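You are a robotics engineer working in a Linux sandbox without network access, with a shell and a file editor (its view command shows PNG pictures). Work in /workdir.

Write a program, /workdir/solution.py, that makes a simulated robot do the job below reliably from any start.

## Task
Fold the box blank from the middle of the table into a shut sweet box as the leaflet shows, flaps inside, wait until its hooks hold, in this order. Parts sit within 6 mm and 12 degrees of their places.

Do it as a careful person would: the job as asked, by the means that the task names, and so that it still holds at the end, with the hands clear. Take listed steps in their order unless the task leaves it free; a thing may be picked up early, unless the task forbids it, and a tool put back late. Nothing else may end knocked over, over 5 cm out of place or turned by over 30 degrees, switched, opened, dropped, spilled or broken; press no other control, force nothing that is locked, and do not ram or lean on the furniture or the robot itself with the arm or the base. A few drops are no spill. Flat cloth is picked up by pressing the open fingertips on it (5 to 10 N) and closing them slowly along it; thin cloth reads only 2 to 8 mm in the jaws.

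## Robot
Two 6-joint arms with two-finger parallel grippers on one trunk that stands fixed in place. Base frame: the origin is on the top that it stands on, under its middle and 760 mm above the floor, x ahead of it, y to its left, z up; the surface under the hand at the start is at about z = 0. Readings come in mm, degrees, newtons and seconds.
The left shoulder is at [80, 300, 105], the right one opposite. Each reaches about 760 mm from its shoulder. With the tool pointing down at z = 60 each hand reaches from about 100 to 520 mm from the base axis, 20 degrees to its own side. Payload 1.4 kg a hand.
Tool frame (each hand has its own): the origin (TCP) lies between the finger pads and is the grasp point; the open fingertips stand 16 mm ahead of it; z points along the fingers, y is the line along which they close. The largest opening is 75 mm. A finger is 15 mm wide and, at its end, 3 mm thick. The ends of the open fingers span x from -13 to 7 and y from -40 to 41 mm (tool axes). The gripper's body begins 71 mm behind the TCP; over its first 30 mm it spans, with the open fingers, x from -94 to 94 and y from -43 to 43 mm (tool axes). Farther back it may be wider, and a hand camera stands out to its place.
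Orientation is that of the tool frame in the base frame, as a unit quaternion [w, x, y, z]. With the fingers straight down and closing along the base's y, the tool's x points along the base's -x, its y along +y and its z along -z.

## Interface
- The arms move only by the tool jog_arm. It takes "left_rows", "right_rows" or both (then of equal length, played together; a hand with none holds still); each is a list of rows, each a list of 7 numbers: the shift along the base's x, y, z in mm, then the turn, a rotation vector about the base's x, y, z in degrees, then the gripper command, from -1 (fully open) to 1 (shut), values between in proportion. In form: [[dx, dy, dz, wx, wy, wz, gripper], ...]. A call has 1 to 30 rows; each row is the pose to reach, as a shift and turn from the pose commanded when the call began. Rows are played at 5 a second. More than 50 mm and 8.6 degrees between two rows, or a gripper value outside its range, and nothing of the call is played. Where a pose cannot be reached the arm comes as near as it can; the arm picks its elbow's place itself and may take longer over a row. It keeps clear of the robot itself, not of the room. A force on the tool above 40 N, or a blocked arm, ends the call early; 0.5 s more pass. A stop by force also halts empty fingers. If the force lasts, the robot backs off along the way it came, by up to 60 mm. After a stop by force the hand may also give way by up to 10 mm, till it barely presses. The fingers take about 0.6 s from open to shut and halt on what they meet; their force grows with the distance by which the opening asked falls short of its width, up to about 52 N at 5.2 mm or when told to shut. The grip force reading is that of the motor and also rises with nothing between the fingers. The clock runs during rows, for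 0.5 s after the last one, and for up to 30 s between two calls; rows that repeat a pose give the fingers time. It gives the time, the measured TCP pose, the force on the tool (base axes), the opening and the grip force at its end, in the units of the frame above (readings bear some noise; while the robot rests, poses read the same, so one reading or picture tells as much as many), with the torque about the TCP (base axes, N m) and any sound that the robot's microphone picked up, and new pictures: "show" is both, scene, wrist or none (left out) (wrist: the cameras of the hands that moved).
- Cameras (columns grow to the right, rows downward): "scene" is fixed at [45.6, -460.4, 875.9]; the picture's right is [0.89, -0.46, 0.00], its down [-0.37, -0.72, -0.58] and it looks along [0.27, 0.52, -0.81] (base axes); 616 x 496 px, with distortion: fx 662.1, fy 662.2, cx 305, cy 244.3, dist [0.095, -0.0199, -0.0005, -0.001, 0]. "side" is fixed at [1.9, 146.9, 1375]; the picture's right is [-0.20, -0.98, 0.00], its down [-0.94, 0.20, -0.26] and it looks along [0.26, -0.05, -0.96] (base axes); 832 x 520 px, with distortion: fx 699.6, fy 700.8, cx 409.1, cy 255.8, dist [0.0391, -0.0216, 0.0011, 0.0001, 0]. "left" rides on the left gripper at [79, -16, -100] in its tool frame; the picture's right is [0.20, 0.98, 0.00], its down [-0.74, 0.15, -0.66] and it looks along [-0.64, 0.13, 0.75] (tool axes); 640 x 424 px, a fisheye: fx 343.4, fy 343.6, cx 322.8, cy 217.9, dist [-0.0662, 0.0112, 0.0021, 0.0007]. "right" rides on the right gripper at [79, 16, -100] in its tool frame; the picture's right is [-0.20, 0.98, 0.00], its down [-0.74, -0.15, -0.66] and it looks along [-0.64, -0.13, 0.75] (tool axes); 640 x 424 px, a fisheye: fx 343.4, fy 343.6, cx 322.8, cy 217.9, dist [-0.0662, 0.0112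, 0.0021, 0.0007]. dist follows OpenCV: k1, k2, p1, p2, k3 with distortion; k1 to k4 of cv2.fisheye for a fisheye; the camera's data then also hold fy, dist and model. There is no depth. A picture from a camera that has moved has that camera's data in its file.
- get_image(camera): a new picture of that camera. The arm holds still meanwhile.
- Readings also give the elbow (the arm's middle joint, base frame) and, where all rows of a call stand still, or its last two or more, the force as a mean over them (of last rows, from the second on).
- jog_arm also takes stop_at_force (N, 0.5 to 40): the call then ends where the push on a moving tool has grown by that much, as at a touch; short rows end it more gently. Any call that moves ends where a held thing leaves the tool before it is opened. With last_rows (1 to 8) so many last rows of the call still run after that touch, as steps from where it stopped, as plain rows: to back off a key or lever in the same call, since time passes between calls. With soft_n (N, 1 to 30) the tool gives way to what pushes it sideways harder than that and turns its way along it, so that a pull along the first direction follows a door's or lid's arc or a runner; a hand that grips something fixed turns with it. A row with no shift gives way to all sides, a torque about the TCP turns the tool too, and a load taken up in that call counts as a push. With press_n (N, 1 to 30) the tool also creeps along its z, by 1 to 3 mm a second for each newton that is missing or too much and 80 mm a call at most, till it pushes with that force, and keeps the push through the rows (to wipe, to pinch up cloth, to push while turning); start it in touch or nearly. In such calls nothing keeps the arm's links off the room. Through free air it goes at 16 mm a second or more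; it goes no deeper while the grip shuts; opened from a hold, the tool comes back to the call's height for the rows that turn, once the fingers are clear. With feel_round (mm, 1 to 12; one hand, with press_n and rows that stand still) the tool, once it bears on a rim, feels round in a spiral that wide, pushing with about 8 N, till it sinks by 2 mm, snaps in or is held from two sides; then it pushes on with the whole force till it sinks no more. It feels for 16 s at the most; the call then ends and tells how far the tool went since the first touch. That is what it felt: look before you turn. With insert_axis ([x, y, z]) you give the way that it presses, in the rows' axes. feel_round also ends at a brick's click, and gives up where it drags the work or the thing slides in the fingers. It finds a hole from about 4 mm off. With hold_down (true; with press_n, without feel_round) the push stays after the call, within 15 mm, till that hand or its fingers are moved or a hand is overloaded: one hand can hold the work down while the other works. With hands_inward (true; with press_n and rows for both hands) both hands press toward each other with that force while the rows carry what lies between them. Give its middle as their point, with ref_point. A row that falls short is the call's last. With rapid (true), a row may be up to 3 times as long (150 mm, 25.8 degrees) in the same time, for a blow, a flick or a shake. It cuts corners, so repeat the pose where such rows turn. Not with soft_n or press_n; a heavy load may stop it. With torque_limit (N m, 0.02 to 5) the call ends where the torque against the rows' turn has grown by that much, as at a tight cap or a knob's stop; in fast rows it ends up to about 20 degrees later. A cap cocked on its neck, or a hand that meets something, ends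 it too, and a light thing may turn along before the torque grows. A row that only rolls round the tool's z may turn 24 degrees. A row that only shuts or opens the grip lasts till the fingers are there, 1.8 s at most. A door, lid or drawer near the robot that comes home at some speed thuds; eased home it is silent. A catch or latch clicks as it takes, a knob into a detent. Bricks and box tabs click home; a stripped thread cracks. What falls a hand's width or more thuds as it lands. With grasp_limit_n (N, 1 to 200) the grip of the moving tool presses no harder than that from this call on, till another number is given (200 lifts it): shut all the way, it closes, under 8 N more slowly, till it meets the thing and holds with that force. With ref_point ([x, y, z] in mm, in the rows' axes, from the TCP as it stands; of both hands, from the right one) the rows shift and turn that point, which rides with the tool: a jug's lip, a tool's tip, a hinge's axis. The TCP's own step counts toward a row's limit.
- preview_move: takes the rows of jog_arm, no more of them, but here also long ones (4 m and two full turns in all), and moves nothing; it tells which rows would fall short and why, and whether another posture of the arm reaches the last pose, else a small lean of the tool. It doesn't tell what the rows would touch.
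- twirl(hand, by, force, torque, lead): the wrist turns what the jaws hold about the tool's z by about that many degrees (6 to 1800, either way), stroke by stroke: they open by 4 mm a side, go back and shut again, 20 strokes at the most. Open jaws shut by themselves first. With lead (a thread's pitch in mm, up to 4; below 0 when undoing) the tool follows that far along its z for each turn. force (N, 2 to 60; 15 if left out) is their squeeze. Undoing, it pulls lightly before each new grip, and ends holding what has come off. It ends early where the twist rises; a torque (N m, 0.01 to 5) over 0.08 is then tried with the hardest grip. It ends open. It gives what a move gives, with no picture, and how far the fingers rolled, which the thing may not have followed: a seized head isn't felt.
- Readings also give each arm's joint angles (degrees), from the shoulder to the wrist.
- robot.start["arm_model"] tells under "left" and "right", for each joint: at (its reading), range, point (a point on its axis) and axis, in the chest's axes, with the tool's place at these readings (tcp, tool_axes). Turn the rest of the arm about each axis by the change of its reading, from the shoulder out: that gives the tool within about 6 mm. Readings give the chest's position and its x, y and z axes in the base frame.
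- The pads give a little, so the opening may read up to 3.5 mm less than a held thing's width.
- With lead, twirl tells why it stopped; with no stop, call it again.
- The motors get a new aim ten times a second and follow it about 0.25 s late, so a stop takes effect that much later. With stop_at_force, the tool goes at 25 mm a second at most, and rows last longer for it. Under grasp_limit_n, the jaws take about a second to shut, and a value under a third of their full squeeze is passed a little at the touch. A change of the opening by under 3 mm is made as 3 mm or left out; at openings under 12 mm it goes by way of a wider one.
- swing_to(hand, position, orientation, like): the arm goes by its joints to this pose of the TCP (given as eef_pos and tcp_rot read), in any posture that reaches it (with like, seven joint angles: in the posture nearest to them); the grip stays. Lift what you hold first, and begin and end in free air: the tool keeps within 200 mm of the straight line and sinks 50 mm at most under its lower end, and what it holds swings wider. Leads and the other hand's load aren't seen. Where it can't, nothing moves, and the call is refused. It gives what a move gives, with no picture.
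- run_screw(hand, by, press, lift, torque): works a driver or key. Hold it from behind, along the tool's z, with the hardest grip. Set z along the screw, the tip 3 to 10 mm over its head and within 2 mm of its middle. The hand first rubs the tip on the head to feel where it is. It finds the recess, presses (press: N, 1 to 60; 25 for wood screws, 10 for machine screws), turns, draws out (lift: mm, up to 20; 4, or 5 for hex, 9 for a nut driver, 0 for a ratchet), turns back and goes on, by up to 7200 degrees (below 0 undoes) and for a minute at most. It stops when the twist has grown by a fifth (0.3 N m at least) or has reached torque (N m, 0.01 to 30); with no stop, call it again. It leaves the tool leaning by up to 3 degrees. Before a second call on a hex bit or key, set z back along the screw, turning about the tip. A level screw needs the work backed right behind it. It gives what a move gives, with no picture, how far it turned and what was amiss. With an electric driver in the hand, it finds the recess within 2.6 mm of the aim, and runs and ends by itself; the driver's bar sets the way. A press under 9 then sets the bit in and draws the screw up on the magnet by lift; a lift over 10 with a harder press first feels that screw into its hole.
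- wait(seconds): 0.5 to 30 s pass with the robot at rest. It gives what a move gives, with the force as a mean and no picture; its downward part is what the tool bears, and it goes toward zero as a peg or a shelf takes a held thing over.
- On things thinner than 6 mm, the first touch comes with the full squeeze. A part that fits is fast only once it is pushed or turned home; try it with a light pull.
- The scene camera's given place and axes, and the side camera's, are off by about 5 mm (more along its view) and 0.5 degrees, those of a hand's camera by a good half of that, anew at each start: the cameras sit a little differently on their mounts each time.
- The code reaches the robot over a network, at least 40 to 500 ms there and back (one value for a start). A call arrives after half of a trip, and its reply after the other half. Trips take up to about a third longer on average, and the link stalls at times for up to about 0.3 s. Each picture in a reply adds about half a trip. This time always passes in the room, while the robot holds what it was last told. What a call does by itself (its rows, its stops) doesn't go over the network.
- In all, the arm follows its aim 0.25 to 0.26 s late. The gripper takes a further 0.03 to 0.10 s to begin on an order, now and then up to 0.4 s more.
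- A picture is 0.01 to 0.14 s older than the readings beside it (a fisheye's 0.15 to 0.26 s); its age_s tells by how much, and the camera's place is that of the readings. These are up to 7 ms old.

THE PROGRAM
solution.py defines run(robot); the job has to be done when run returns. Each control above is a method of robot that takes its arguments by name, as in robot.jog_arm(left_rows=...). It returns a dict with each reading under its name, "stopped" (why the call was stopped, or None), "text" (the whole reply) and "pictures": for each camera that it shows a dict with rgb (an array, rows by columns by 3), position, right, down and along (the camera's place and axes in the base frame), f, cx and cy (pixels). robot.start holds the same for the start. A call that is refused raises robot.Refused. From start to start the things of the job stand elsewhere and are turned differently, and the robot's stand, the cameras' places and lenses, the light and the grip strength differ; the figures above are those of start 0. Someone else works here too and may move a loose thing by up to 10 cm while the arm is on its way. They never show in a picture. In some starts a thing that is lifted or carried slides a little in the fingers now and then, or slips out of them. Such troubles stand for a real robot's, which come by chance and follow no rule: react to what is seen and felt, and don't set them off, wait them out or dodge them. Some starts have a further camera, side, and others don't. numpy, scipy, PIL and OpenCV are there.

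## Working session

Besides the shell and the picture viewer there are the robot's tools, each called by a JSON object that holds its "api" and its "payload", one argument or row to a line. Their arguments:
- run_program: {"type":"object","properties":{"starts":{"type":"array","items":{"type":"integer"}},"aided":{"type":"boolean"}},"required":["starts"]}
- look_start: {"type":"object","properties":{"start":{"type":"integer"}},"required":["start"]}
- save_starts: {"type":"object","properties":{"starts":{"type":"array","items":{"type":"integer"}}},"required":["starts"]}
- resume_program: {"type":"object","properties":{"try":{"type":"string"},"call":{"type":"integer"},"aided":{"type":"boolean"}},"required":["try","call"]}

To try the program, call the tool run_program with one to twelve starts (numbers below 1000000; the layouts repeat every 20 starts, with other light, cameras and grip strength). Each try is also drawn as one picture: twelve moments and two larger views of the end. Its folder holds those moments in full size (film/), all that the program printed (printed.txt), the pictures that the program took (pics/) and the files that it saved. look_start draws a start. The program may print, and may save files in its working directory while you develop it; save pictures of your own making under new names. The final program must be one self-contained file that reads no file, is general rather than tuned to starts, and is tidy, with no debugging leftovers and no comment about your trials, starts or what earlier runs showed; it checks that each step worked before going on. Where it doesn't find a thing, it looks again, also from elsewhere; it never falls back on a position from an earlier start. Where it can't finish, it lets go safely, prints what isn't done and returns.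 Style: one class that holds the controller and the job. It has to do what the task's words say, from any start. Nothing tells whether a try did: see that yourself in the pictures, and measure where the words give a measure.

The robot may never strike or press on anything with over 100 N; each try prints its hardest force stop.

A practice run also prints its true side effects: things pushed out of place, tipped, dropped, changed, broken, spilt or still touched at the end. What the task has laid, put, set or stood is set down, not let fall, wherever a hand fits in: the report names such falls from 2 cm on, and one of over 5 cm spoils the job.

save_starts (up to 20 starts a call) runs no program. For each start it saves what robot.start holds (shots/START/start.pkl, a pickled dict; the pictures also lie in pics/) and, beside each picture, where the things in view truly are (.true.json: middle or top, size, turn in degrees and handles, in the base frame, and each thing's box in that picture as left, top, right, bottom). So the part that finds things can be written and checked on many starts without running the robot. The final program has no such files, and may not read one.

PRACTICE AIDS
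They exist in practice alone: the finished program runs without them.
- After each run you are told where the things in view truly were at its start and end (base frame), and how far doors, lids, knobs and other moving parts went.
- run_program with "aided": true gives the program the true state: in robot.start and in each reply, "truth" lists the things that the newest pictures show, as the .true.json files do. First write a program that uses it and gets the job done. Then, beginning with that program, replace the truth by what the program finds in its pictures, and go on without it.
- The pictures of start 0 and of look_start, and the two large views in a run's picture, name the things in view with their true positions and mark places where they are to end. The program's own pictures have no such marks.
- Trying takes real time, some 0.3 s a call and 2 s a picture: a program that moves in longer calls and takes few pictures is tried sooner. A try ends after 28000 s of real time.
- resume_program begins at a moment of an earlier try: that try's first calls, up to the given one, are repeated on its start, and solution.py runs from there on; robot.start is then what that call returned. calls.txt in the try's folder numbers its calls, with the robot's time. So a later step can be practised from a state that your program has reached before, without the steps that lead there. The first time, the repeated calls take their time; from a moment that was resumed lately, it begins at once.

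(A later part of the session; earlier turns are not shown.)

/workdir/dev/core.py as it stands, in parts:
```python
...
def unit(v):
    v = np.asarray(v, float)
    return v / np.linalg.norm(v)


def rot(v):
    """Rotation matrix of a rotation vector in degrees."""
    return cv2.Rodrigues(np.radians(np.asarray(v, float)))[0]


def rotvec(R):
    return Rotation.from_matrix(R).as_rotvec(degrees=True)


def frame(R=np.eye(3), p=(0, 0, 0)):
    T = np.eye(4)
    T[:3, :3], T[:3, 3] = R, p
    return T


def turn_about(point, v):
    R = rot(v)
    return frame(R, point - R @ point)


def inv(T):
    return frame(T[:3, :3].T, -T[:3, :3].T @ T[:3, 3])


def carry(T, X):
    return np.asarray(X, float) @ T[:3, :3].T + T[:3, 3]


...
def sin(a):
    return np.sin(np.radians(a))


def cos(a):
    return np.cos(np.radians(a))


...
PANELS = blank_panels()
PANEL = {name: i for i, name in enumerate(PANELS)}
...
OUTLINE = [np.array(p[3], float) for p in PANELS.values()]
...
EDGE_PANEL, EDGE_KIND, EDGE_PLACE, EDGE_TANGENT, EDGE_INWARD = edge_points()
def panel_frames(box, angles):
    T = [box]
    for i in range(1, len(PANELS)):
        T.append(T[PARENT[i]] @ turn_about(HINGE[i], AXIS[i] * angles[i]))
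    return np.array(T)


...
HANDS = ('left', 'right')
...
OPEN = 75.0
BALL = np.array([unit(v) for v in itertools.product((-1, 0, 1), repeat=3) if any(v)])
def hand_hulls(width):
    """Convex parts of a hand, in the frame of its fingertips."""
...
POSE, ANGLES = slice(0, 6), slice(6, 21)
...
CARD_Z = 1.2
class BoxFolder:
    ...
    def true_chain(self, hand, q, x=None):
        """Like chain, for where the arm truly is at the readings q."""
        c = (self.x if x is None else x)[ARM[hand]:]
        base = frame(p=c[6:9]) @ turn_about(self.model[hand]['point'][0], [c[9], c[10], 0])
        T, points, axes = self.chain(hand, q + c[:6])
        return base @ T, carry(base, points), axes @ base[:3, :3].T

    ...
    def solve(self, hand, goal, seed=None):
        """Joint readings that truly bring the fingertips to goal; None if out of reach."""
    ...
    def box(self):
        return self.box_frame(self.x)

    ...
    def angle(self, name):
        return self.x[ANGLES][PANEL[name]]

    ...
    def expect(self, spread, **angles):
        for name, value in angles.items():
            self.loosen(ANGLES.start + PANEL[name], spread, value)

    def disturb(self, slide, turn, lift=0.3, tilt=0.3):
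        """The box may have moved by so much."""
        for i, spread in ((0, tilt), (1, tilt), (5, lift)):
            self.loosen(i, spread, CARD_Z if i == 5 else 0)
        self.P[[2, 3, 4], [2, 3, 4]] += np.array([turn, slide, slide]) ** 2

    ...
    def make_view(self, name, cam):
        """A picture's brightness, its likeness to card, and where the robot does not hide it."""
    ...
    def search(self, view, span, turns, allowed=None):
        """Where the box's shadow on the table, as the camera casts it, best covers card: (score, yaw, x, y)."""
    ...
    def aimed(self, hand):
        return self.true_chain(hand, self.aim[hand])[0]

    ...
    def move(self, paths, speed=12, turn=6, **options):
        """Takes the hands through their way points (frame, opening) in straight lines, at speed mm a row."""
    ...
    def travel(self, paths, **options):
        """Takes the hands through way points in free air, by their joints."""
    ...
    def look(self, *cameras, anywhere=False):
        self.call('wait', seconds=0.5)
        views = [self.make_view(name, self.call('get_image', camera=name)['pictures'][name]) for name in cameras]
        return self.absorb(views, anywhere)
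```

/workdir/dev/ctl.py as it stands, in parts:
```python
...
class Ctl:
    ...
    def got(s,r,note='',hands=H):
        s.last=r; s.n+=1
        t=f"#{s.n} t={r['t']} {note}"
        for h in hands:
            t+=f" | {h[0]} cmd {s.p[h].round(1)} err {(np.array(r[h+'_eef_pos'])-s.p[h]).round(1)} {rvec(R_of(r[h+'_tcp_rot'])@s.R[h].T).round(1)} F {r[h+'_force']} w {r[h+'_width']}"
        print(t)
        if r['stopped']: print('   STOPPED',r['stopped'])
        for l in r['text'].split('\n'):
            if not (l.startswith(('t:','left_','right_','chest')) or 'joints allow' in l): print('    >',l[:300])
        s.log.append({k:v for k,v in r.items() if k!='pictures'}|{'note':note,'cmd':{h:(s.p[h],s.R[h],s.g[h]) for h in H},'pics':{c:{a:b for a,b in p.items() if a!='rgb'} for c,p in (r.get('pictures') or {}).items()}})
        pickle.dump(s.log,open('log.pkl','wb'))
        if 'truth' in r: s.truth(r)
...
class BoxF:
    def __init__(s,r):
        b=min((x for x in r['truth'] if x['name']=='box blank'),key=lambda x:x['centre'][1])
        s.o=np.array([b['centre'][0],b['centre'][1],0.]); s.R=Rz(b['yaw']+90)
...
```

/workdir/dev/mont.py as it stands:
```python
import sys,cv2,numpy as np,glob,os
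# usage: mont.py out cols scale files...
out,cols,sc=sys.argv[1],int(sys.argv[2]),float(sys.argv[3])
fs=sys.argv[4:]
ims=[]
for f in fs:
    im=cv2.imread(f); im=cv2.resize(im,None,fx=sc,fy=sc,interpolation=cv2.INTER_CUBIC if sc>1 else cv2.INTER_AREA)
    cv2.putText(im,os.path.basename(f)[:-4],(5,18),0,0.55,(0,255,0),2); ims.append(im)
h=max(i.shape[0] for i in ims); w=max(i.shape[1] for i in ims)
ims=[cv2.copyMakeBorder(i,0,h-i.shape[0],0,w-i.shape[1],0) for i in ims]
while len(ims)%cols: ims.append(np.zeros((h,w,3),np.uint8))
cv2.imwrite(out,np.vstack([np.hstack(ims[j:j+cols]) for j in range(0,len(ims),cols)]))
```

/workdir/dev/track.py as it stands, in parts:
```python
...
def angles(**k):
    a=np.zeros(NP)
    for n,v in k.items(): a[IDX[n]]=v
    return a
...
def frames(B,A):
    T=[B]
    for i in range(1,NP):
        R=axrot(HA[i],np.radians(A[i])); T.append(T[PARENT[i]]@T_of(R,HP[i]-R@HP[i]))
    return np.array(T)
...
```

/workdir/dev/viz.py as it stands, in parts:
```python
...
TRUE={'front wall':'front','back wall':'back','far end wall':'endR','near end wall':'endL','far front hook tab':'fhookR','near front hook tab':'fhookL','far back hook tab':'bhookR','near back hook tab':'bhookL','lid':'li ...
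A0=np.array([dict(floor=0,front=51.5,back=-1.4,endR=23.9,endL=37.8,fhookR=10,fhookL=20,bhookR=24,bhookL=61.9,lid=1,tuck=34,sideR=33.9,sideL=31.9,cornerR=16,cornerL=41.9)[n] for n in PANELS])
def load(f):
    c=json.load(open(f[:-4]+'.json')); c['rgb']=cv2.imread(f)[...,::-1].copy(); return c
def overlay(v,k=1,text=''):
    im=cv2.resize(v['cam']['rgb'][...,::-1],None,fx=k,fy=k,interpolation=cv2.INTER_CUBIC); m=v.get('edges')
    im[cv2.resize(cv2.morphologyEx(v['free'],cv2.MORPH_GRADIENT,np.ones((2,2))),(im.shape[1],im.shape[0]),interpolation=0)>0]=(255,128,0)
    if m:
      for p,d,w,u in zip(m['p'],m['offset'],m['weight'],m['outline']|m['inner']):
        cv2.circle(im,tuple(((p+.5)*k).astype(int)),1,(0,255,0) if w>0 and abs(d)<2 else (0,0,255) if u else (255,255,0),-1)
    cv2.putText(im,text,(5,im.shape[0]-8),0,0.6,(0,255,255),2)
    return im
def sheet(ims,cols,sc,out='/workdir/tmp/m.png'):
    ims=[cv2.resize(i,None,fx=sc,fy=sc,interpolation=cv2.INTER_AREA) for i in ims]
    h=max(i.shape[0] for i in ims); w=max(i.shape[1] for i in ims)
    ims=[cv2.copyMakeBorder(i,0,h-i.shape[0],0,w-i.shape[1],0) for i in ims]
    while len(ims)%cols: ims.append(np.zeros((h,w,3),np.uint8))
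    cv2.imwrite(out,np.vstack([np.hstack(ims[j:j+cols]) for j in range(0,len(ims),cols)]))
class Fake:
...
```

```bash
cd /workdir; cat > dev/harness.py <<'E'
import os,sys,time,copy
from viz import *
from scipy.spatial import ConvexHull
def cyl(a,b,r,n=10):
    a,b=np.array(a,float),np.array(b,float); d=unit(b-a); e=unit(np.cross(d,[.3,.5,.8])); f=np.cross(d,e)
    ring=[r*(e*cos(t)+f*sin(t)) for t in np.arange(n)*360/n]; return np.vstack([a+ring,b+ring])
def parts(j,hand,q,w):
    T,P,A=j.true_chain(hand,q); out=[('f' if i<6 else 'rack',carry(T,h)) for i,h in enumerate(hand_hulls(w))]
    y=-18 if hand=='left' else 18
    out.append(('motor',carry(T,cyl([-44,0,-116],[-44,0,-200],32))))
    out.append(('cam',carry(T,np.array([89,y,-127])+19*BALL)))
    out.append(('stalk',carry(T,cyl([-12,0,-135],[89,y,-127],8,6))))
    out.append(('w5',cyl(P[4]+A[4]*15,P[4]-A[4]*70,34)))
    out.append(('w4',np.vstack([cyl(P[3]-A[3]*38,P[3]+A[3]*38,34),cyl(P[4]+A[4]*15,P[4]-A[4]*40,30)])))
    out.append(('fore',cyl(P[2],P[3],38))); out.append(('upper',cyl(P[1],P[2],36)))
    return out
def surf(H):
    f=np.linspace(0,1,6)[:,None,None]; s=ConvexHull(H).simplices; e=np.vstack([s[:,:2],s[:,1:],s[:,::2]])
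    return (f*H[e[:,0]]+(1-f)*H[e[:,1]]).reshape(-1,3)
def sdist(H,X):
    eq=ConvexHull(H).equations; return (X@eq[:,:3].T+eq[:,3]).max(1).min()
def panel_pts():
    out=[]
    for i,P in enumerate(OUTLINE):
        g=np.mgrid[P[:,0].min():P[:,0].max():5,P[:,1].min():P[:,1].max():5].reshape(2,-1).T
        g=g[[cv2.pointPolygonTest(P.astype(np.float32),tuple(map(float,x)),False)>=0 for x in g]]
        out.append(np.vstack([np.c_[g,np.zeros(len(g))],EDGE_PLACE[EDGE_PANEL==i]]))
    return out
PP=panel_pts()
POLE=cyl([0,0,0],[0,0,900],40); FOOT=cyl([0,0,0],[0,0,60],55)
def clear(j,cfg,box=True,lim=12):
    """cfg {hand:(q,w)} -> {pair: distance} under lim"""
    out={}; H={h:parts(j,h,*cfg[h]) for h in HANDS}
    def put(k,d):
        if d<lim: out[k]=min(out.get(k,1e9),d)
    near=lambda a,b:np.maximum(a.min(0)-b.max(0),b.min(0)-a.max(0)).max()<lim
    F=panel_frames(j.box,j.x[ANGLES]); X=[carry(f,p) for f,p in zip(F,PP)]
    for h in HANDS:
        for n,a in H[h]:
            if n!='upper': put(f'{h[0]}.{n}/table',a[:,2].min())
            for o in (POLE,FOOT):
                if near(a,o): put(f'{h[0]}.{n}/pole',sdist(o,surf(a)))
            if box:
                for name,x in zip(PANELS,X):
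                    if near(a,x): put(f'{h[0]}.{n}/{name}',sdist(a,x))
    for n,a in H['left']:
        for m,b in H['right']:
            if near(a,b): put(f'l.{n}/r.{m}',min(sdist(a,surf(b)),sdist(b,surf(a))))
    return out
def sketch(j,cfg=None,eye=(-1,-.5,.7),size=480,sc=1.1,text='',at=None):
    cfg=cfg or {h:(j.aim[h],j.width[h]) for h in HANDS}
    d=-unit(eye); r=unit(np.cross(d,[0,0,1])); dn=np.cross(d,r); R=np.array([r,dn,d]); c=carry(j.box,[0,0,80] if at is None else at)
    tris=[]
    for F,P,n in zip(panel_frames(j.box,j.x[ANGLES]),OUTLINE,PANELS):
        X=carry(F,np.c_[P,np.zeros(len(P))]); tris.append((X,(120,170,210) if n[:-1] not in('fhook','bhook','corner') else (90,140,230),True))
    for h in HANDS:
        for n,a in parts(j,h,*cfg[h]):
            hull=ConvexHull(a)
            for s,e in zip(hull.simplices,hull.equations):
                if e[:3]@d<0: tris.append((a[s],(200,120,90) if h=='left' else (110,180,110),False))
    im=np.full((size,size,3),245,np.uint8); Z=np.full((size,size),1e9); yy,xx=np.mgrid[:size,:size]
    for X,col,edge in tris:
        Y=(X-c)@R.T*sc; p=Y[:,:2]+size/2; n=np.linalg.svd(Y-Y.mean(0))[2][2]
        if abs(n[2])<.02: continue
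        m=np.zeros((size,size),np.uint8); cv2.fillPoly(m,[p.round().astype(np.int32)],1)
        if edge: cv2.polylines(m,[p.round().astype(np.int32)],True,2)
        z=Y[0,2]-((xx-p[0,0])*n[0]+(yy-p[0,1])*n[1])/n[2]; k=(m>0)&(z<Z); Z[k]=z[k]
        im[k]=np.array(col)*(.55+.45*abs(n@unit([.3,.5,.8]))); im[k&(m==2)]=30
    cv2.putText(im,text,(4,16),0,.5,(0,0,200),1); return im
def truth_state(r):
    T=[t for t in r.get('truth',[]) if -290<t['centre'][1]<270 and t['centre'][0]<515]
    b=[t for t in T if t['name']=='box blank']; out={TRUE[t['name']]:t['now'] for t in T if t['name'] in TRUE}
    return (b[0] if b else None),out
class DryRobot:
    Refused=RuntimeError
    def __init__(s): s.start=Fake(0).start
class Harness:
    dry=False; n=0; verbose=True; frames=None
    def say(s,*a):
        t=' '.join(str(x) for x in a)
        if s.dry: print(t)
        else: open('full.txt','a').write(t+'\n')
    def note(s,*a):
        print(*a)
        if not s.dry: s.say('==',*a)
    def save(s):
        if not s.dry:
            os.makedirs('st',exist_ok=True)
            pickle.dump({k:v for k,v in s.__dict__.items() if k not in('robot','views','now')}|{'now':{k:v for k,v in s.now.items() if k!='pictures'},'views':[]},open(f'st/{s.n}.pkl','wb'))
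    def resume(s,run,n):
        s.__dict__.update(pickle.load(open(f'/workdir/runs/{run}/st/{n}.pkl','rb')))
    def call(s,tool,**a):
        s.save()
        r=super().call(tool,**a); s.n+=1
        if 'truth' in r:
            b,t=truth_state(r); s.tr=getattr(s,'tr',{})|t; s.fresh=t
            if b: s.tb=b
        if tool=='get_image': return r
        for l in r['text'].split('\n'):
            if l and not (l.startswith(('t:','left_','right_','chest')) or 'joints allow' in l): s.say('    >',l[:250])
        if r['stopped']: s.note(f'#{s.n} STOPPED',r['stopped'][:200])
        return r
    def tell(s,tag=''):
        if s.dry: return
        b=getattr(s,'tb',None)
        s.note(f"#{s.n} t={s.now['t']} {tag}",'T:',(b['centre'],round((b['yaw']+270)%360-180),b['tilt']) if b else '',' '.join(f'{k}={v:.0f}' for k,v in getattr(s,'fresh',{}).items()),'|',' '.join(h[7:] for h in s.heard[getattr(s,'nh',0):]))
        s.nh=len(s.heard)
    def play(s,steps,hold=0,**o):
        if s.dry:
            N=max(map(len,steps.values())); worst={}
            for i in sorted({*range(0,N,2),N-1}):
                cfg={h:steps[h][min(i,len(steps[h])-1)] if h in steps else (s.aim[h],s.width[h]) for h in HANDS}
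                for k,d in clear(s,cfg,box=s.boxcheck).items(): worst[k]=min(worst.get(k,99),d)
            for h in steps: s.aim[h],s.width[h]=steps[h][-1]
            mg=min(np.minimum(q-s.model[h]['range'][:,0],s.model[h]['range'][:,1]-q).min() for h in steps for q,_ in steps[h])
            s.time=getattr(s,'time',0)+(N+hold)*.2+.8
            print(f'  {sys._getframe(2).f_code.co_name}:{sys._getframe(2).f_lineno} {"".join(h[0] for h in steps)} rows {N} margin {mg:.0f}',' '.join(f'{k}={d:.0f}' for k,d in sorted(worst.items(),key=lambda x:x[1])[:9]))
            return True
        ok=super().play(steps,hold,**o)
        t=f"#{s.n} t={s.now['t']} {sys._getframe(2).f_code.co_name}:{sys._getframe(2).f_lineno}"
        for h in steps:
            E=inv(s.box)@s.pose(h); A=inv(s.box)@s.aimed(h)
            t+=f" | {h[0]} at {E[:3,3]} err {E[:3,3]-A[:3,3]} {rotvec(E[:3,:3]@A[:3,:3].T)} F {np.array(s.now[h+'_force'])@s.box[:3,:3]} w {s.now[h+'_width']}"
        s.say(t)
        if getattr(s,'fresh',None): s.say('      T:',s.tb['centre'] if hasattr(s,'tb') else '',' '.join(f'{k}={v:.0f}' for k,v in s.fresh.items()))
        return ok
    boxcheck=True
    def look(s,*c,**k):
        if s.dry: s.snap('look'); s.time=getattr(s,'time',0)+1.5; return .9
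        t=time.time(); q=super().look(*c,**k); os.makedirs('ov',exist_ok=True)
        for v in s.views[-len(c):]: cv2.imwrite(f"ov/{s.n:03d}_{v['name']}.jpg",overlay(v,1,f'{q:.2f}'))
        sd=np.sqrt(np.diag(s.P))[ANGLES]
        s.say(f'#{s.n} look {c} share {q:.2f} pose',s.x[POSE],'true',getattr(s,'tb',{}).get('centre'),' '.join(f"{n}={s.angle(n):.0f}"+(f"({s.tr[n]:.0f})" if n in getattr(s,'fresh',{}) else '')+('?' if sd[i]>3 else '') for i,n in enumerate(PANELS) if i),f'{time.time()-t:.1f}s')
        return q
    def snap(s,text=''):
        if s.dry:
            if s.frames is not None: s.frames.append((text,copy.deepcopy({k:getattr(s,k) for k in('x','aim','width')})))
    def shot(s,*cams):
        if s.dry: return s.snap('shot')
        os.makedirs('ov',exist_ok=True)
        for c in cams: cv2.imwrite(f'ov/{s.n+1:03d}_{c}.jpg',s.call('get_image',camera=c)['pictures'][c]['rgb'][...,::-1])
    def pose(s,h): return s.aimed(h) if s.dry else super().pose(h)
E
cat > dev/job.py <<'E'
from core import *
HOME=np.array([-90.,270.,0.])
SIDE={'left':-1,'right':1}
END={'left':'L','right':'R'}
OTHER={'left':'right','right':'left'}
def tool(tip,z,x):
    z=unit(z); y=unit(np.cross(z,x)); return frame(np.column_stack([np.cross(y,z),y,z]),tip)
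class Job(BoxFolder):
    def at(self,hand,tip,z,x,width):
        m=np.array([SIDE[hand],1,1])
        return frame(rot([0,0,self.x[2]]),[*self.x[3:5],0])@tool(m*tip,m*z,m*x),width
    def park(self,hand):
        return tool([300,-SIDE[hand]*250,150],[.2,0,-1],[-1,0,0]),OPEN
    def find(self):
        if self.dry:
            self.x[2:5]=9,290,-10; self.x[ANGLES]=A0; return
        self.x[3:5]=310,0
        v=self.make_view('scene',self.now['pictures']['scene'])
        s=self.search(v,220,range(-180,180,6)); self.x[2:5]=s[1:]; self.P[[2,3,4],[2,3,4]]=[25,144,144]
    def viewpoint(self,hand,target,heading,lean,distance,roll=0):
        z=rot([0,0,heading])@[sin(lean),0,-cos(lean)]
        T=tool([0,0,0],z,rot([0,0,heading])@[-cos(lean),0,-sin(lean)])@frame(rot([0,0,roll]))
        T[:3,3]=target-carry(T,np.array([79,0,-116])+distance*unit([-.55,0,.83]))
        return T,OPEN
    def survey(self):
        c=carry(self.box,[0,60,0])
        for k,(head,lean,dist) in enumerate(((40,10,310),(85,5,280))):
            self.travel({h:[self.viewpoint(h,c+[0,-SIDE[h]*60,0],SIDE[h]*head,lean,dist)] for h in HANDS})
            self.look(*HANDS,anywhere=k==0)
from viz import A0
E
cat > tmp/dry.py <<'E'
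import sys; sys.path.insert(0,'dev'); sys.path.insert(0,'.')
from harness import *
import solution
j=solution.Dev(DryRobot()); j.dry=True; j.frames=[]
try: j.script()
except Halt as e: print('HALT',e); j.snap('halt')
print('time',j.time)
sel=[int(a) for a in sys.argv[1].split(',')] if len(sys.argv)>1 else []
eyes=eval(sys.argv[2]) if len(sys.argv)>2 else [(-1,-.5,.7)]
ims=[]
for i in sel:
    t,st=j.frames[i]; j.__dict__.update(st)
    for e in eyes: ims.append(sketch(j,eye=e,text=f'{i} {t}'))
print([f'{i}:{t}' for i,(t,_) in enumerate(j.frames)])
if ims: sheet(ims,min(3,len(ims)),1)
E
cat > solution.py <<'E'
import sys; sys.path.insert(0,'/workdir/dev')
from harness import *
from job import *
class Dev(Harness,Job):
    def script(s):
        s.find(); s.survey(); s.tell()
        s.travel({'left':[s.park('left')]})
        h='right'; P=lambda z:s.at(h,[0,0,z],[0,0,-1],[-1,-1,0],OPEN)
        s.travel({h:[P(90)]}); s.look(h)
        s.move({h:[P(12)]},speed=25); s.move({h:[P(-3)]},speed=4,hold=1); s.tell('pressed')
        T=s.aimed(h)
        s.move({h:[(frame(p=[-30,0,0])@T,OPEN)]},speed=6); s.tell('slid')
        T=s.aimed(h)
        s.move({h:[(turn_about(T[:3,3],[0,0,-30])@T,OPEN)]},turn=4); s.tell('turned')
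        T=s.aimed(h)
        s.move({h:[(frame(p=[0,-50,0])@turn_about(T[:3,3],[0,0,-20])@T,OPEN)]},turn=4,speed=6); s.tell('both')
        s.move({h:[(frame(p=[0,0,90])@s.aimed(h),OPEN)]},speed=25); s.tell('up')
def run(robot):
    j=Dev(robot)
    try: j.script()
    except Halt as e: print('HALT',e)
    j.save()
E
python3 tmp/dry.py 0,1,2
```

```text
  survey:28 lr rows 10 margin 7 
  survey:28 lr rows 6 margin 14 
  script:7 l rows 11 margin 13 
  script:9 r rows 4 margin 7 
  script:10 r rows 4 margin 12 r.f/floor=11 r.f/table=12
  script:10 r rows 4 margin 25 r.f/table=-3 r.f/floor=-1
  script:12 r rows 5 margin 28 r.f/table=-3 r.f/floor=-1 r.f/back=11
  script:14 r rows 8 margin 30 r.f/table=-3 r.f/floor=-1 r.f/back=8
  script:16 r rows 9 margin 31 r.f/front=-3 r.f/table=-3 r.f/floor=-1 r.rack/front=7
  script:17 r rows 4 margin 15 r.f/front=-2
time 25.70000000000001
['0:look', '1:look', '2:look']
```

{"api": "run_program", "payload": {
  "starts": [0],
  "aided": true
}}

```text
start 0: the program ran to its end; ended at 40 s after 18 calls; force stops 0; side effects: none; picture: runs/009_start0/film.png
truly, at the start (base frame, mm): box blank middle [290.0, -10.0, 1.0], turned -81.0 degrees; far front hook tab middle [426.0, 342.0, 26.0], turned to 20.0 degrees (shut 90.0, open 0.0); far lid corner tab middle [359.0, 224.0, 14.0], turned to 16.0 degrees (shut 90.0, open 0.0); far front hook tab middle [355.0, 400.0, 12.0], turned to -0.0 degrees (shut 90.0, open 0.0); far end wall middle [478.0, 396.0, 25.0], turned to 22.0 degrees (shut 90.0, open 0.0); front wall middle [342.0, 408.0, 20.0], turned to 13.0 degrees (shut 90.0, open 0.0); near lid corner tab middle [343.0, 399.0, 3.0], turned to 0.0 degrees (shut 90.0, open 0.0); near lid corner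 tab middle [334.0, 395.0, 2.0], turned to 0.0 degrees (shut 90.0, open 0.0); near lid corner tab middle [337.0, 410.0, 4.0], turned to 0.0 degrees (shut 90.0, open 0.0); mobile phone middle [311.0, -378.0, 5.0], turned -93.0 degrees; far lid side flap middle [367.0, 161.0, 11.0], turned to 33.9 degrees (shut 90.0, open 0.0); near lid corner tab middle [300.0, 392.0, 1.0], turned to 0.0 degrees (shut 90.0, open 0.0); tuck flap middle [256.0, 210.0, 9.0], turned to 34.0 degrees (shut 90.0, open 0.0); box blank middle [392.0, 468.0, 16.0], turned -130.0 degrees; near lid side flap middle [603.0, -261.0, 139.0], turned to 88.7 degrees (shut 90.0, open 0.0); front wall middle [322.0, 462.0, 14.0], turned to -0.0 degrees (shut 90.0, open 0.0)
truly, at the end (base frame, mm): box blank middle [277.0, -22.0, 1.0], turned -82.0 degrees; front wall middle [287.0, -96.0, 15.0], turned to 35.9 degrees (shut 90.0, open 0.0); near front hook tab middle [180.0, -105.0, 19.0], turned to 19.8 degrees (shut 90.0, open 0.0); near end wall middle [169.0, -37.0, 16.0], turned to 37.5 degrees (shut 90.0, open 0.0); back wall middle [266.0, 56.0, 1.0], turned to -0.2 degrees (shut 90.0, open 0.0); near back hook tab middle [168.0, 41.0, 16.0], turned to 61.5 degrees (shut 90.0, open 0.0); far front hook tab middle [393.0, -78.0, 16.0], turned to 9.9 degrees (shut 90.0, open 0.0); far lid corner tab middle [349.0, 211.0, 15.0], turned to 15.9 degrees (shut 90.0, open 0.0); far end wall middle [387.0, -7.0, 11.0], turned to 23.7 degrees (shut 90.0, open 0.0); tuck flap middle [246.0, 198.0, 10.0], turned to 33.5 degrees (shut 90.0, open 0.0); far lid side flap middle [356.0, 148.0, 11.0], turned to 33.6 degrees (shut 90.0, open 0.0); far back hook tab middle [372.0, 68.0, 8.0], turned to 23.8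 degrees (shut 90.0, open 0.0); lid middle [255.0, 133.0, 1.0], turned to 0.6 degrees (shut 90.0, open 0.0); far front hook tab middle [426.0, 342.0, 26.0], turned to 20.0 degrees (shut 90.0, open 0.0); near lid corner tab middle [149.0, 179.0, 21.0], turned to 41.8 degrees (shut 90.0, open 0.0); near lid corner tab middle [300.0, 392.0, 1.0], turned to 0.0 degrees (shut 90.0, open 0.0)
truly, parts that move: far front hook tab turns from 90 (shut) to 0 (open) degrees: 20 at the start, 20 to 20 on the way, 20 at the end; far lid corner tab turns from 90 (shut) to 0 (open) degrees: 16 at the start, 15.9 to 16 on the way, 15.9 at the end; far front hook tab turns from 90 (shut) to 0 (open) degrees: -0 at the start, -0 to -0 on the way, -0 at the end; far end wall turns from 90 (shut) to 0 (open) degrees: 22 at the start, 22 to 23.9 on the way, 23.7 at the end; front wall turns from 90 (shut) to 0 (open) degrees: 13 at the start, 13 to 13 on the way, 13 at the end; near lid corner tab turns from 90 (shut) to 0 (open) degrees: 0 at the start, 0 to 0 on the way, 0 at the end; near lid corner tab turns from 90 (shut) to 0 (open) degrees: 0 at the start, 0 to 0 on the way, 0 at the end; near lid corner tab turns from 90 (shut) to 0 (open) degrees: 0 at the start, 0 to 0 on the way, 0 at the end
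#8 t=10.8  T: ([290.0, -10.0, 1.0], 9, 0) front=52 tuck=34 fhookL=20 lid=1 cornerR=16 sideR=34 endL=38 cornerL=42 fhookR=10 sideL=32 back=-1 endR=24 bhookR=24 bhookL=62 | 
#14 t=31.2 pressed T: ([290.0, -10.0, 1.0], 9, 0) front=52 back=0 endL=38 endR=24 fhookL=20 bhookL=62 fhookR=10 bhookR=24 lid=1 cornerR=16 tuck=34 sideR=34 sideL=32 cornerL=42 | 
#15 t=33.0 slid T: ([283.0, -8.0, 1.0], 9, 0) front=51 back=0 endL=38 endR=24 fhookL=20 bhookL=62 fhookR=10 bhookR=24 lid=1 cornerR=16 tuck=34 sideR=34 sideL=32 cornerL=42 | 
#16 t=35.4 turned T: ([281.0, -8.0, 1.0], 9, 0) front=51 endL=38 back=0 fhookL=20 bhookL=62 endR=24 fhookR=10 bhookR=24 cornerR=16 lid=1 tuck=34 sideR=34 sideL=32 cornerL=42 | 
#17 t=38.0 both T: ([281.0, -9.0, 1.0], 9, 0) front=38 endL=38 back=0 fhookL=20 endR=24 bhookL=62 fhookR=10 bhookR=24 cornerR=16 tuck=34 lid=1 sideR=34 sideL=32 cornerL=42 | 
#18 t=39.6 up T: ([277.0, -22.0, 1.0], 8, 0) front=36 fhookL=20 endL=38 back=-0 bhookL=62 fhookR=10 cornerR=16 endR=24 tuck=34 sideR=34 bhookR=24 lid=1 cornerL=42 |
```

```bash
cd /workdir; cat runs/009_start0/full.txt | cut -c1-330; ls runs/009_start0/ov; python3 dev/mont.py tmp/m.png 3 0.8 runs/009_start0/ov/*.jpg
```

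```text
#1 t=3.0 survey:28 | l at [-74.4 203.3 124.4] err [-0.4  0.5  0.1] [-0.2 -0.1  0.1] F [ 1.  -1.5  1.6] w 74.9 | r at [-102.   -65.1  123.3] err [ 0.1 -0.8 -0.9] [-0.   0.2 -0. ] F [2.3 2.3 2. ] w 74.9
      T: [290.0, -10.0, 1.0] fhookL=20 cornerL=42 endL=38 tuck=34 sideL=32 front=52 lid=1 bhookL=62 back=-1 cornerR=16 sideR=34 fhookR=10 bhookR=24 endR=24
#4 look ('left', 'right') share 0.81 pose [ -0.    0.    8.5 290.7 -10.7   1.2] true [290.0, -10.0, 1.0] front=52(52) back=-1(-1) lid=1(1) tuck=26(34) endR=20(24) fhookR=32(10)? bhookR=20(24) sideR=30(34) cornerR=30(16)? endL=38(38) fhookL=21(20) bhookL=60(62) sideL=29(32) cornerL=44(42) 4.9s
#5 t=9.5 survey:28 | l at [ 15.9 207.  111.6] err [0.7 0.2 1.2] [-0.1 -0.4  0.1] F [-2.7  2.1 -3.2] w 74.9 | r at [-26.5 -81.4 110.8] err [ 1.2 -0.7  0.5] [-0.  -0.3 -0.1] F [-5.1 -1.6 -1.8] w 74.9
      T: [290.0, -10.0, 1.0] front=52 tuck=34 fhookL=20 lid=1 cornerR=16 sideR=34 endL=38 cornerL=42 fhookR=10 sideL=32 back=-1 endR=24 bhookR=24 bhookL=62
#8 look ('left', 'right') share 0.85 pose [  0.    0.    9.  289.6  -8.7   1.2] true [290.0, -10.0, 1.0] front=52(52) back=-1(-1) lid=1(1) tuck=29(34) endR=21(24) fhookR=14(10)? bhookR=20(24) sideR=31(34) cornerR=19(16) endL=38(38) fhookL=21(20) bhookL=60(62) sideL=29(32) cornerL=44(42) 7.1s
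== #8 t=10.8  T: ([290.0, -10.0, 1.0], 9, 0) front=52 tuck=34 fhookL=20 lid=1 cornerR=16 sideR=34 endL=38 cornerL=42 fhookR=10 sideL=32 back=-1 endR=24 bhookR=24 bhookL=62 | 
#9 t=19.0 script:7 | l at [ 50.7 253.1 148.5] err [ 0.1 -0.7 -0.3] [-0.2  0.1 -0.1] F [-1.4  0.8 -0.2] w 74.9
      T: [290.0, -10.0, 1.0] front=52 fhookL=20 endL=38 cornerR=16 tuck=34 fhookR=10 sideR=34 endR=24 lid=1 back=-1 bhookL=62 cornerL=42
#10 t=20.6 script:9 | r at [ 0.8 -0.3 87.7] err [ 0.8 -0.3 -1.1] [ 0.2 -0.4  0.2] F [-5.3 -5.2 -2.6] w 74.9
      T: [290.0, -10.0, 1.0] front=52 back=-1 endL=38 endR=24 fhookL=20 fhookR=10 bhookL=62 bhookR=24 cornerR=16 tuck=34 lid=1 sideR=34 sideL=32 cornerL=42
#12 look ('right',) share 0.88 pose [  0.    0.    9.4 290.   -7.4   1.2] true [290.0, -10.0, 1.0] front=53(52) back=-2(-1) lid=2(1) tuck=29(34) endR=21(24) fhookR=13(10) bhookR=21(24) sideR=31(34) cornerR=19(16) endL=38(38) fhookL=21(20) bhookL=60(62) sideL=30(32) cornerL=43(42) 7.5s
#13 t=29.4 script:10 | r at [ 0.1 -0.7 11.2] err [ 0.1 -0.7  0.4] [-0.1 -0.4 -0.1] F [-0.8 -0.7  3.1] w 74.9
      T: [290.0, -10.0, 1.0] front=52 back=-1 endL=38 endR=24 fhookL=20 fhookR=10 bhookL=62 bhookR=24 lid=1 cornerR=16 tuck=34 sideR=34 sideL=32 cornerL=42
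#14 t=31.2 script:10 | r at [-0.1 -0.7 -0.2] err [-0.  -0.7  4. ] [-0.  -0.3 -0.1] F [2.6 1.8 6.7] w 74.9
      T: [290.0, -10.0, 1.0] front=52 back=0 endL=38 endR=24 fhookL=20 bhookL=62 fhookR=10 bhookR=24 lid=1 cornerR=16 tuck=34 sideR=34 sideL=32 cornerL=42
== #14 t=31.2 pressed T: ([290.0, -10.0, 1.0], 9, 0) front=52 back=0 endL=38 endR=24 fhookL=20 bhookL=62 fhookR=10 bhookR=24 lid=1 cornerR=16 tuck=34 sideR=34 sideL=32 cornerL=42 | 
#15 t=33.0 script:12 | r at [-10.9   2.6   1.3] err [18.8 -2.3  5.5] [-0.4 -4.6  0.6] F [ 5.1 -4.2 12.3] w 74.4
      T: [283.0, -8.0, 1.0] front=51 back=0 endL=38 endR=24 fhookL=20 bhookL=62 fhookR=10 bhookR=24 lid=1 cornerR=16 tuck=34 sideR=34 sideL=32 cornerL=42
== #15 t=33.0 slid T: ([283.0, -8.0, 1.0], 9, 0) front=51 back=0 endL=38 endR=24 fhookL=20 bhookL=62 fhookR=10 bhookR=24 lid=1 cornerR=16 tuck=34 sideR=34 sideL=32 cornerL=42 | 
#16 t=35.4 script:14 | r at [-26.8  -6.8   0.5] err [  2.8 -11.6   4.7] [-2.2 -0.9  1.1] F [ 5.3 -1.9 12.2] w 74.6
      T: [281.0, -8.0, 1.0] front=51 endL=38 back=0 fhookL=20 bhookL=62 endR=24 fhookR=10 bhookR=24 cornerR=16 lid=1 tuck=34 sideR=34 sideL=32 cornerL=42
== #16 t=35.4 turned T: ([281.0, -8.0, 1.0], 9, 0) front=51 endL=38 back=0 fhookL=20 bhookL=62 endR=24 fhookR=10 bhookR=24 cornerR=16 lid=1 tuck=34 sideR=34 sideL=32 cornerL=42 | 
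#17 t=38.0 script:16 | r at [-21.3 -17.1   2.7] err [16.4 27.4  6.9] [ 6.8 -3.7 -0.2] F [ 4.2  7.9 15.3] w 74.1
      T: [281.0, -9.0, 1.0] front=38 endL=38 back=0 fhookL=20 endR=24 bhookL=62 fhookR=10 bhookR=24 cornerR=16 tuck=34 lid=1 sideR=34 sideL=32 cornerL=42
== #17 t=38.0 both T: ([281.0, -9.0, 1.0], 9, 0) front=38 endL=38 back=0 fhookL=20 endR=24 bhookL=62 fhookR=10 bhookR=24 cornerR=16 tuck=34 lid=1 sideR=34 sideL=32 cornerL=42 | 
#18 t=39.6 script:17 | r at [-38.1 -43.8  84.7] err [-0.3  0.7 -1.1] [ 0.3  0.1 -0. ] F [-0.  -0.3 -2.4] w 74.9
      T: [277.0, -22.0, 1.0] front=36 fhookL=20 endL=38 back=-0 bhookL=62 fhookR=10 cornerR=16 endR=24 tuck=34 sideR=34 bhookR=24 lid=1 cornerL=42
== #18 t=39.6 up T: ([277.0, -22.0, 1.0], 8, 0) front=36 fhookL=20 endL=38 back=-0 bhookL=62 fhookR=10 cornerR=16 endR=24 tuck=34 sideR=34 bhookR=24 lid=1 cornerL=42 | 
004_left.jpg
004_right.jpg
008_left.jpg
008_right.jpg
012_right.jpg
```

View /workdir/tmp/m.png

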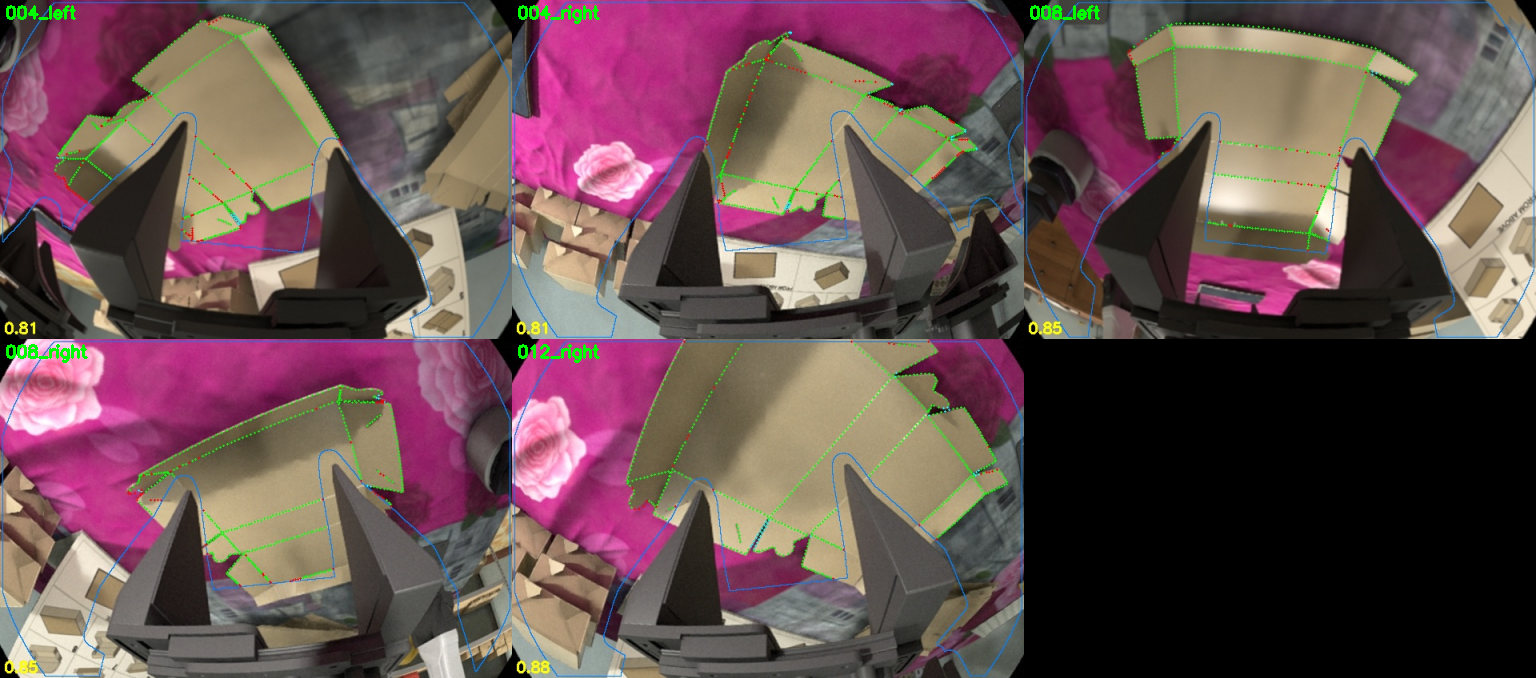

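```bash
cd /workdir
cat > dev/job.py <<'E'
from core import *
HOME=np.array([-90.,270.,0.])
SIDE={'left':-1,'right':1}
END={'left':'L','right':'R'}
OTHER={'left':'right','right':'left'}
def tool(tip,z,x):
    z=unit(z); y=unit(np.cross(z,x)); return frame(np.column_stack([np.cross(y,z),y,z]),tip)
def back_off(T,d): return T@frame(p=[0,0,-d])
def raised(T,d): return frame(p=[0,0,d])@T
class Job(BoxFolder):
    def flat(self): return frame(rot([0,0,self.x[2]]),[*self.x[3:5],0])
    def at(self,hand,tip,z,x,width):
        m=np.array([SIDE[hand],1,1])
        return self.flat()@tool(m*tip,m*z,m*x),width
    def panel(self,name,**angles):
        A=self.x[ANGLES].copy()
        for n,a in angles.items(): A[PANEL[n]]=a
        return panel_frames(raised(self.flat(),CARD_Z),A)[PANEL[name]]
    def park(self,hand):
        return tool([280,-SIDE[hand]*250,150],[.2,0,-1],[-1,0,0]),OPEN
    def find(self):
        if self.dry:
            self.x[2:5]=getattr(self,'dry0',(9,290,-10)); self.x[ANGLES]=A0; return
        self.x[3:5]=310,0
        v=self.make_view('scene',self.now['pictures']['scene'])
        s=self.search(v,220,range(-180,180,6)); self.x[2:5]=s[1:]; self.P[[2,3,4],[2,3,4]]=[25,144,144]
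    def viewpoint(self,hand,target,heading,lean,distance,roll=0):
        z=rot([0,0,heading])@[sin(lean),0,-cos(lean)]
        T=tool([0,0,0],z,rot([0,0,heading])@[-cos(lean),0,-sin(lean)])@frame(rot([0,0,roll]))
        T[:3,3]=target-carry(T,np.array([79,0,-116])+distance*unit([-.55,0,.83]))
        return T,OPEN
    def survey(self,first=False):
        c=carry(self.box,[0,60 if first else 20,0])
        for k,(head,lean,dist) in enumerate(((40,10,310),(85,5,280))):
            self.travel({h:[self.viewpoint(h,c+[0,-SIDE[h]*60,0],SIDE[h]*head,lean,dist)] for h in HANDS})
            self.look(*HANDS,anywhere=k==0 and first)
    def take(self,grips,extra=10,width=28):
        """grips: {hand:(panel,G)}"""
        def poses():
            return {h:self.panel(n,**{n:self.angle(n)+extra})@G for h,(n,G) in grips.items()}
        self.travel({h:[(raised(back_off(T,45),35),OPEN)] for h,T in poses().items()})
        self.look(*grips)
        self.move({h:[(back_off(T,35),width),(T,width)] for h,T in poses().items()},speed=14)
        self.move({h:[(T,0)] for h,T in poses().items()},hold=2)
        self.expect(2,**{n:self.angle(n)+extra for n,_ in grips.values()})
    def swing(self,grips,to,**o):
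        self.move({h:[(self.panel(n,**{n:a})@G,0) for a in np.linspace(self.angle(n),to,2+int(abs(to-self.angle(list(grips.values())[0][0]))/12))[1:]] for h,(n,G) in grips.items()},turn=7,**o)
        self.expect(2,**{n:to for n,_ in grips.values()})
    def let_go(self,hands,width=24,back=45,up=35):
        P={h:self.aimed(h) for h in hands}
        self.move({h:[(T,width),(T,width),(T,width),(back_off(T,back),width),(raised(back_off(T,back),up),OPEN)] for h,T in P.items()},speed=18)
    def place(self):
        for _ in range(4):
            d=HOME-self.x[2:5]; d[0]=(d[0]+180)%360-180
            if abs(d[0])<4 and np.hypot(*d[1:])<12: return
            middle=np.array([0,68,0.]); c0=carry(self.flat(),middle); c1=carry(frame(rot([0,0,HOME[0]]),[*HOME[1:],0]),middle)
            n=int(max(abs(d[0])/6,np.linalg.norm(c1-c0)/15))+2
            moves=[frame(p=(c1-c0)*[f**(1+abs(d[0])/50),f,0])@turn_about(c0,[0,0,d[0]*f]) for f in np.linspace(0,1,n)]
            best=None
            for hand,sx,lean in itertools.product(HANDS,(1,-1),(0,20)):
                G=tool([0,-80,0],[-SIDE[hand]*sin(lean),cos(lean),0],[sx,0,0])
                T=self.panel('front',front=self.angle('front')+8)@G
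                if self.solve(hand,raised(back_off(T,45),35)) is None or self.solve(hand,T) is None: continue
                T=raised(self.panel('front',front=68)@G,3); q=self.solve(hand,T); k=0
                while q is not None and k<n-1:
                    q=self.solve(hand,moves[k+1]@T,q)
                    if q is None or np.minimum(q-self.model[hand]['range'][:,0],self.model[hand]['range'][:,1]-q).min()<8: break
                    k+=1
                if best is None or k>best[0]: best=k,hand,G
            k,hand,G=best; grips={hand:('front',G)}
            self.note('place',hand,k,n,G[:3,0],G[:3,2])
            self.travel({OTHER[hand]:[self.park(OTHER[hand])]})
            rest=self.angle('front'); B0=self.flat()
            self.take(grips,8,24); self.swing(grips,68)
            T=self.aimed(hand); goal=moves[k]@B0; fix=B0@inv(self.flat())
            self.move({hand:[(raised(M@frame(rot(rotvec(fix[:3,:3])*f),fix[:3,3]*f)@T,3),0) for M,f in zip(moves[:k+1],np.linspace(0,1,k+1))]},speed=25,turn=8)
            self.x[2:5]=rotvec(goal[:3,:3])[2],*goal[:2,3]
            self.swing(grips,rest); self.let_go([hand]); self.disturb(5,3); self.expect(4,front=rest)
            self.look(hand); self.tell('placed')
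    def end_grip(self,hand,lean=0,v=0):
        s=SIDE[hand]; return 'end'+END[hand],tool([s*116,v,0],[-s*cos(lean),sin(lean),0],[0,-1,0])
    def front_grip(self,hand,lean=45,u=35):
        s=SIDE[hand]; return 'front',tool([s*u,-80,0],[-s*sin(lean),cos(lean),0],[s,0,0])
    def end_walls(self):
        grips={h:self.end_grip(h) for h in HANDS}
        self.take(grips,11); self.tell('ends taken')
        self.swing(grips,92); self.tell('ends up'); self.shot('scene')
        self.swing(grips,52); self.let_go(HANDS); self.disturb(3,2); self.expect(6,endL=47,endR=47)
        self.look(*HANDS); self.tell('ends done')
from viz import A0
E
cat > solution.py <<'E'
import sys; sys.path.insert(0,'/workdir/dev')
from harness import *
from job import *
class Dev(Harness,Job):
    def script(s):
        s.find(); s.survey(True); s.place(); s.survey(); s.end_walls()
def run(robot):
    j=Dev(robot)
    try: j.script()
    except Halt as e: print('HALT',e)
    j.save()
E
python3 tmp/dry.py
```

```text
  survey:35 lr rows 10 margin 7 
  survey:35 lr rows 6 margin 14 
place right 10 18 [-1. -0.  0.] [-0.  1.  0.]
  place:72 l rows 11 margin 12 
  take:41 r rows 10 margin 16 
  take:43 r rows 7 margin 30 r.f/front=5
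  take:44 r rows 1 margin 46 r.f/front=1
  swing:47 r rows 2 margin 41 r.f/front=-2
  place:76 r rows 11 margin 14 r.f/front=-2 r.f/fhookL=2 r.f/endL=6
  swing:47 r rows 4 margin 12 r.f/front=-3
  let_go:51 r rows 9 margin 8 r.f/front=12
place left 7 8 [-0.9  0.3  0. ] [0.3 0.9 0. ]
  place:72 r rows 9 margin 12 
  take:41 l rows 13 margin 9 l.cam/pole=-22 l.stalk/pole=-8 l.fore/pole=1
  take:43 l rows 7 margin 12 l.cam/pole=-20 l.stalk/pole=-6 l.fore/pole=2 l.f/front=5
  take:44 l rows 1 margin 27 l.f/front=0 l.cam/pole=3
  swing:47 l rows 2 margin 31 l.f/front=-2 l.cam/pole=8
  place:76 l rows 8 margin 34 l.f/front=-2
  swing:47 l rows 4 margin 41 l.f/front=-2 l.w4/pole=10 l.motor/pole=12
  let_go:51 l rows 9 margin 41 l.w4/pole=-14 l.w5/pole=-14 l.motor/pole=-7 l.f/table=11 l.f/front=12
  survey:35 lr rows 9 margin 13 l.w4/pole=8 l.w5/pole=9
  survey:35 lr rows 6 margin 15 
  take:41 lr rows 13 margin 17 
  take:43 lr rows 7 margin 33 r.f/table=4 r.f/endR=5 l.f/endL=5 l.f/table=11
  take:44 lr rows 2 margin 34 r.f/endR=-2 l.f/endL=-2 r.f/table=10
  swing:47 lr rows 12 margin 27 l.f/endL=-2 r.f/endR=-1
  swing:47 lr rows 8 margin 32 l.f/endL=-1 r.f/endR=-1
  let_go:51 lr rows 9 margin 35 r.f/endR=12 l.f/endL=12
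time 74.99999999999996
['0:look', '1:look', '2:look', '3:look', '4:look', '5:look', '6:look', '7:look', '8:look', '9:shot', '10:look']
```

```bash
cd /workdir; python3 - <<'E'
s=open('dev/job.py').read()
a=s.index("            best=None"); b=s.index("            self.note('place'")
s=s[:a]+'''            best=None
            for hand,(sx,lean) in itertools.product(HANDS,((1,45),(1,25),(1,0),(-1,0))):
                s=SIDE[hand]; G=tool([0,-80,0],[-s*sin(lean),cos(lean),0],[s*sx,0,0])
                low=self.panel('front',front=self.angle('front')+8)@G; T=raised(self.panel('front',front=68)@G,3)
                room=lambda M:min(self.room(hand,M@x) for x in (T,low,raised(back_off(low,45),35)))
                k=-1; worst=99
                while k<n-1:
                    r=room(moves[k+1])
                    if r<5: break
                    k+=1; worst=min(worst,r)
                if best is None or k+worst/100>best[0]: best=k+worst/100,k,hand,G
            _,k,hand,G=best; grips={hand:('front',G)}
'''+s[b:]
s=s.replace("    def place(self):",'''    def room(self,hand,T):
        q=self.solve(hand,T)
        if q is None: return -1
        _,P,_=self.true_chain(hand,q); low,high=self.model[hand]['range'].T
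        X=np.vstack([P[3:],(P[2]+P[3])/2,carry(T,[[89,0,-127],[-44,0,-140]])])
        return min((q-low).min(),(high-q).min(),(np.hypot(X[:,0],X[:,1]).min()-80)/3)
    def place(self):''')
open('dev/job.py','w').write(s)
s=open('dev/harness.py').read()
s=s.replace("POLE=cyl([0,0,0],[0,0,900],40); FOOT=cyl([0,0,0],[0,0,60],55)","POLE=cyl([0,0,0],[0,0,900],27); FOOT=cyl([0,0,0],[0,0,100],52)")
open('dev/harness.py','w').write(s)
E
python3 tmp/dry.py | head -22
```

```text
  survey:35 lr rows 10 margin 7 
  survey:35 lr rows 6 margin 14 
place right 9 18 [-1. -0.  0.] [-0.  1.  0.]
  place:78 l rows 11 margin 12 
  take:41 r rows 10 margin 16 
  take:43 r rows 7 margin 30 r.f/front=5
  take:44 r rows 1 margin 46 r.f/front=1
  swing:47 r rows 2 margin 41 r.f/front=-2
  place:82 r rows 10 margin 24 r.f/front=-2 r.f/fhookL=2 r.f/endL=8
  swing:47 r rows 4 margin 13 r.f/front=-3
  let_go:51 r rows 9 margin 13 r.f/front=12
place right 8 9 [0.9 0.4 0. ] [-0.4  0.9  0. ]
  place:78 l rows 1 margin 12 
  take:41 r rows 23 margin 26 
  take:43 r rows 7 margin 21 r.f/front=5
  take:44 r rows 1 margin 21 r.f/front=0
  swing:47 r rows 2 margin 25 r.f/front=-2
  place:82 r rows 9 margin 29 r.f/front=-2
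  swing:47 r rows 4 margin 36 r.f/front=-2
  let_go:51 r rows 9 margin 36 r.w5/pole=1 r.w4/pole=3 r.f/table=11 r.f/front=12
  survey:35 lr rows 10 margin 13 
  survey:35 lr rows 6 margin 15 
```

```bash
cd /workdir; cat > solution.py <<'E'
import sys; sys.path.insert(0,'/workdir/dev')
from harness import *
from job import *
class Dev(Harness,Job):
    def script(s):
        s.find(); s.survey(True); s.place(); s.survey(); s.end_walls()
        g={'left':s.front_grip('left')}
        s.take(g,8,24); s.swing(g,90); s.disturb(2,1,1,1); s.expect(8,fhookL=5,fhookR=5,endL=50,endR=50); s.look('right'); s.tell('front up'); s.shot('scene','left')
def run(robot):
    j=Dev(robot)
    try: j.script()
    except Halt as e: print('HALT',e)
    j.save()
E
python3 tmp/dry.py | tail -7
```

```text
  let_go:51 lr rows 9 margin 35 r.f/endR=12 l.f/endL=12
  take:41 l rows 16 margin 21 
  take:43 l rows 6 margin 13 l.f/front=5 l.rack/front=5
  take:44 l rows 1 margin 13 l.f/front=-3 l.rack/front=5
  swing:47 l rows 6 margin 16 l.f/front=-4 l.rack/front=5
time 87.99999999999994
['0:look', '1:look', '2:look', '3:look', '4:look', '5:look', '6:look', '7:look', '8:look', '9:shot', '10:look', '11:look', '12:look', '13:shot']
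```

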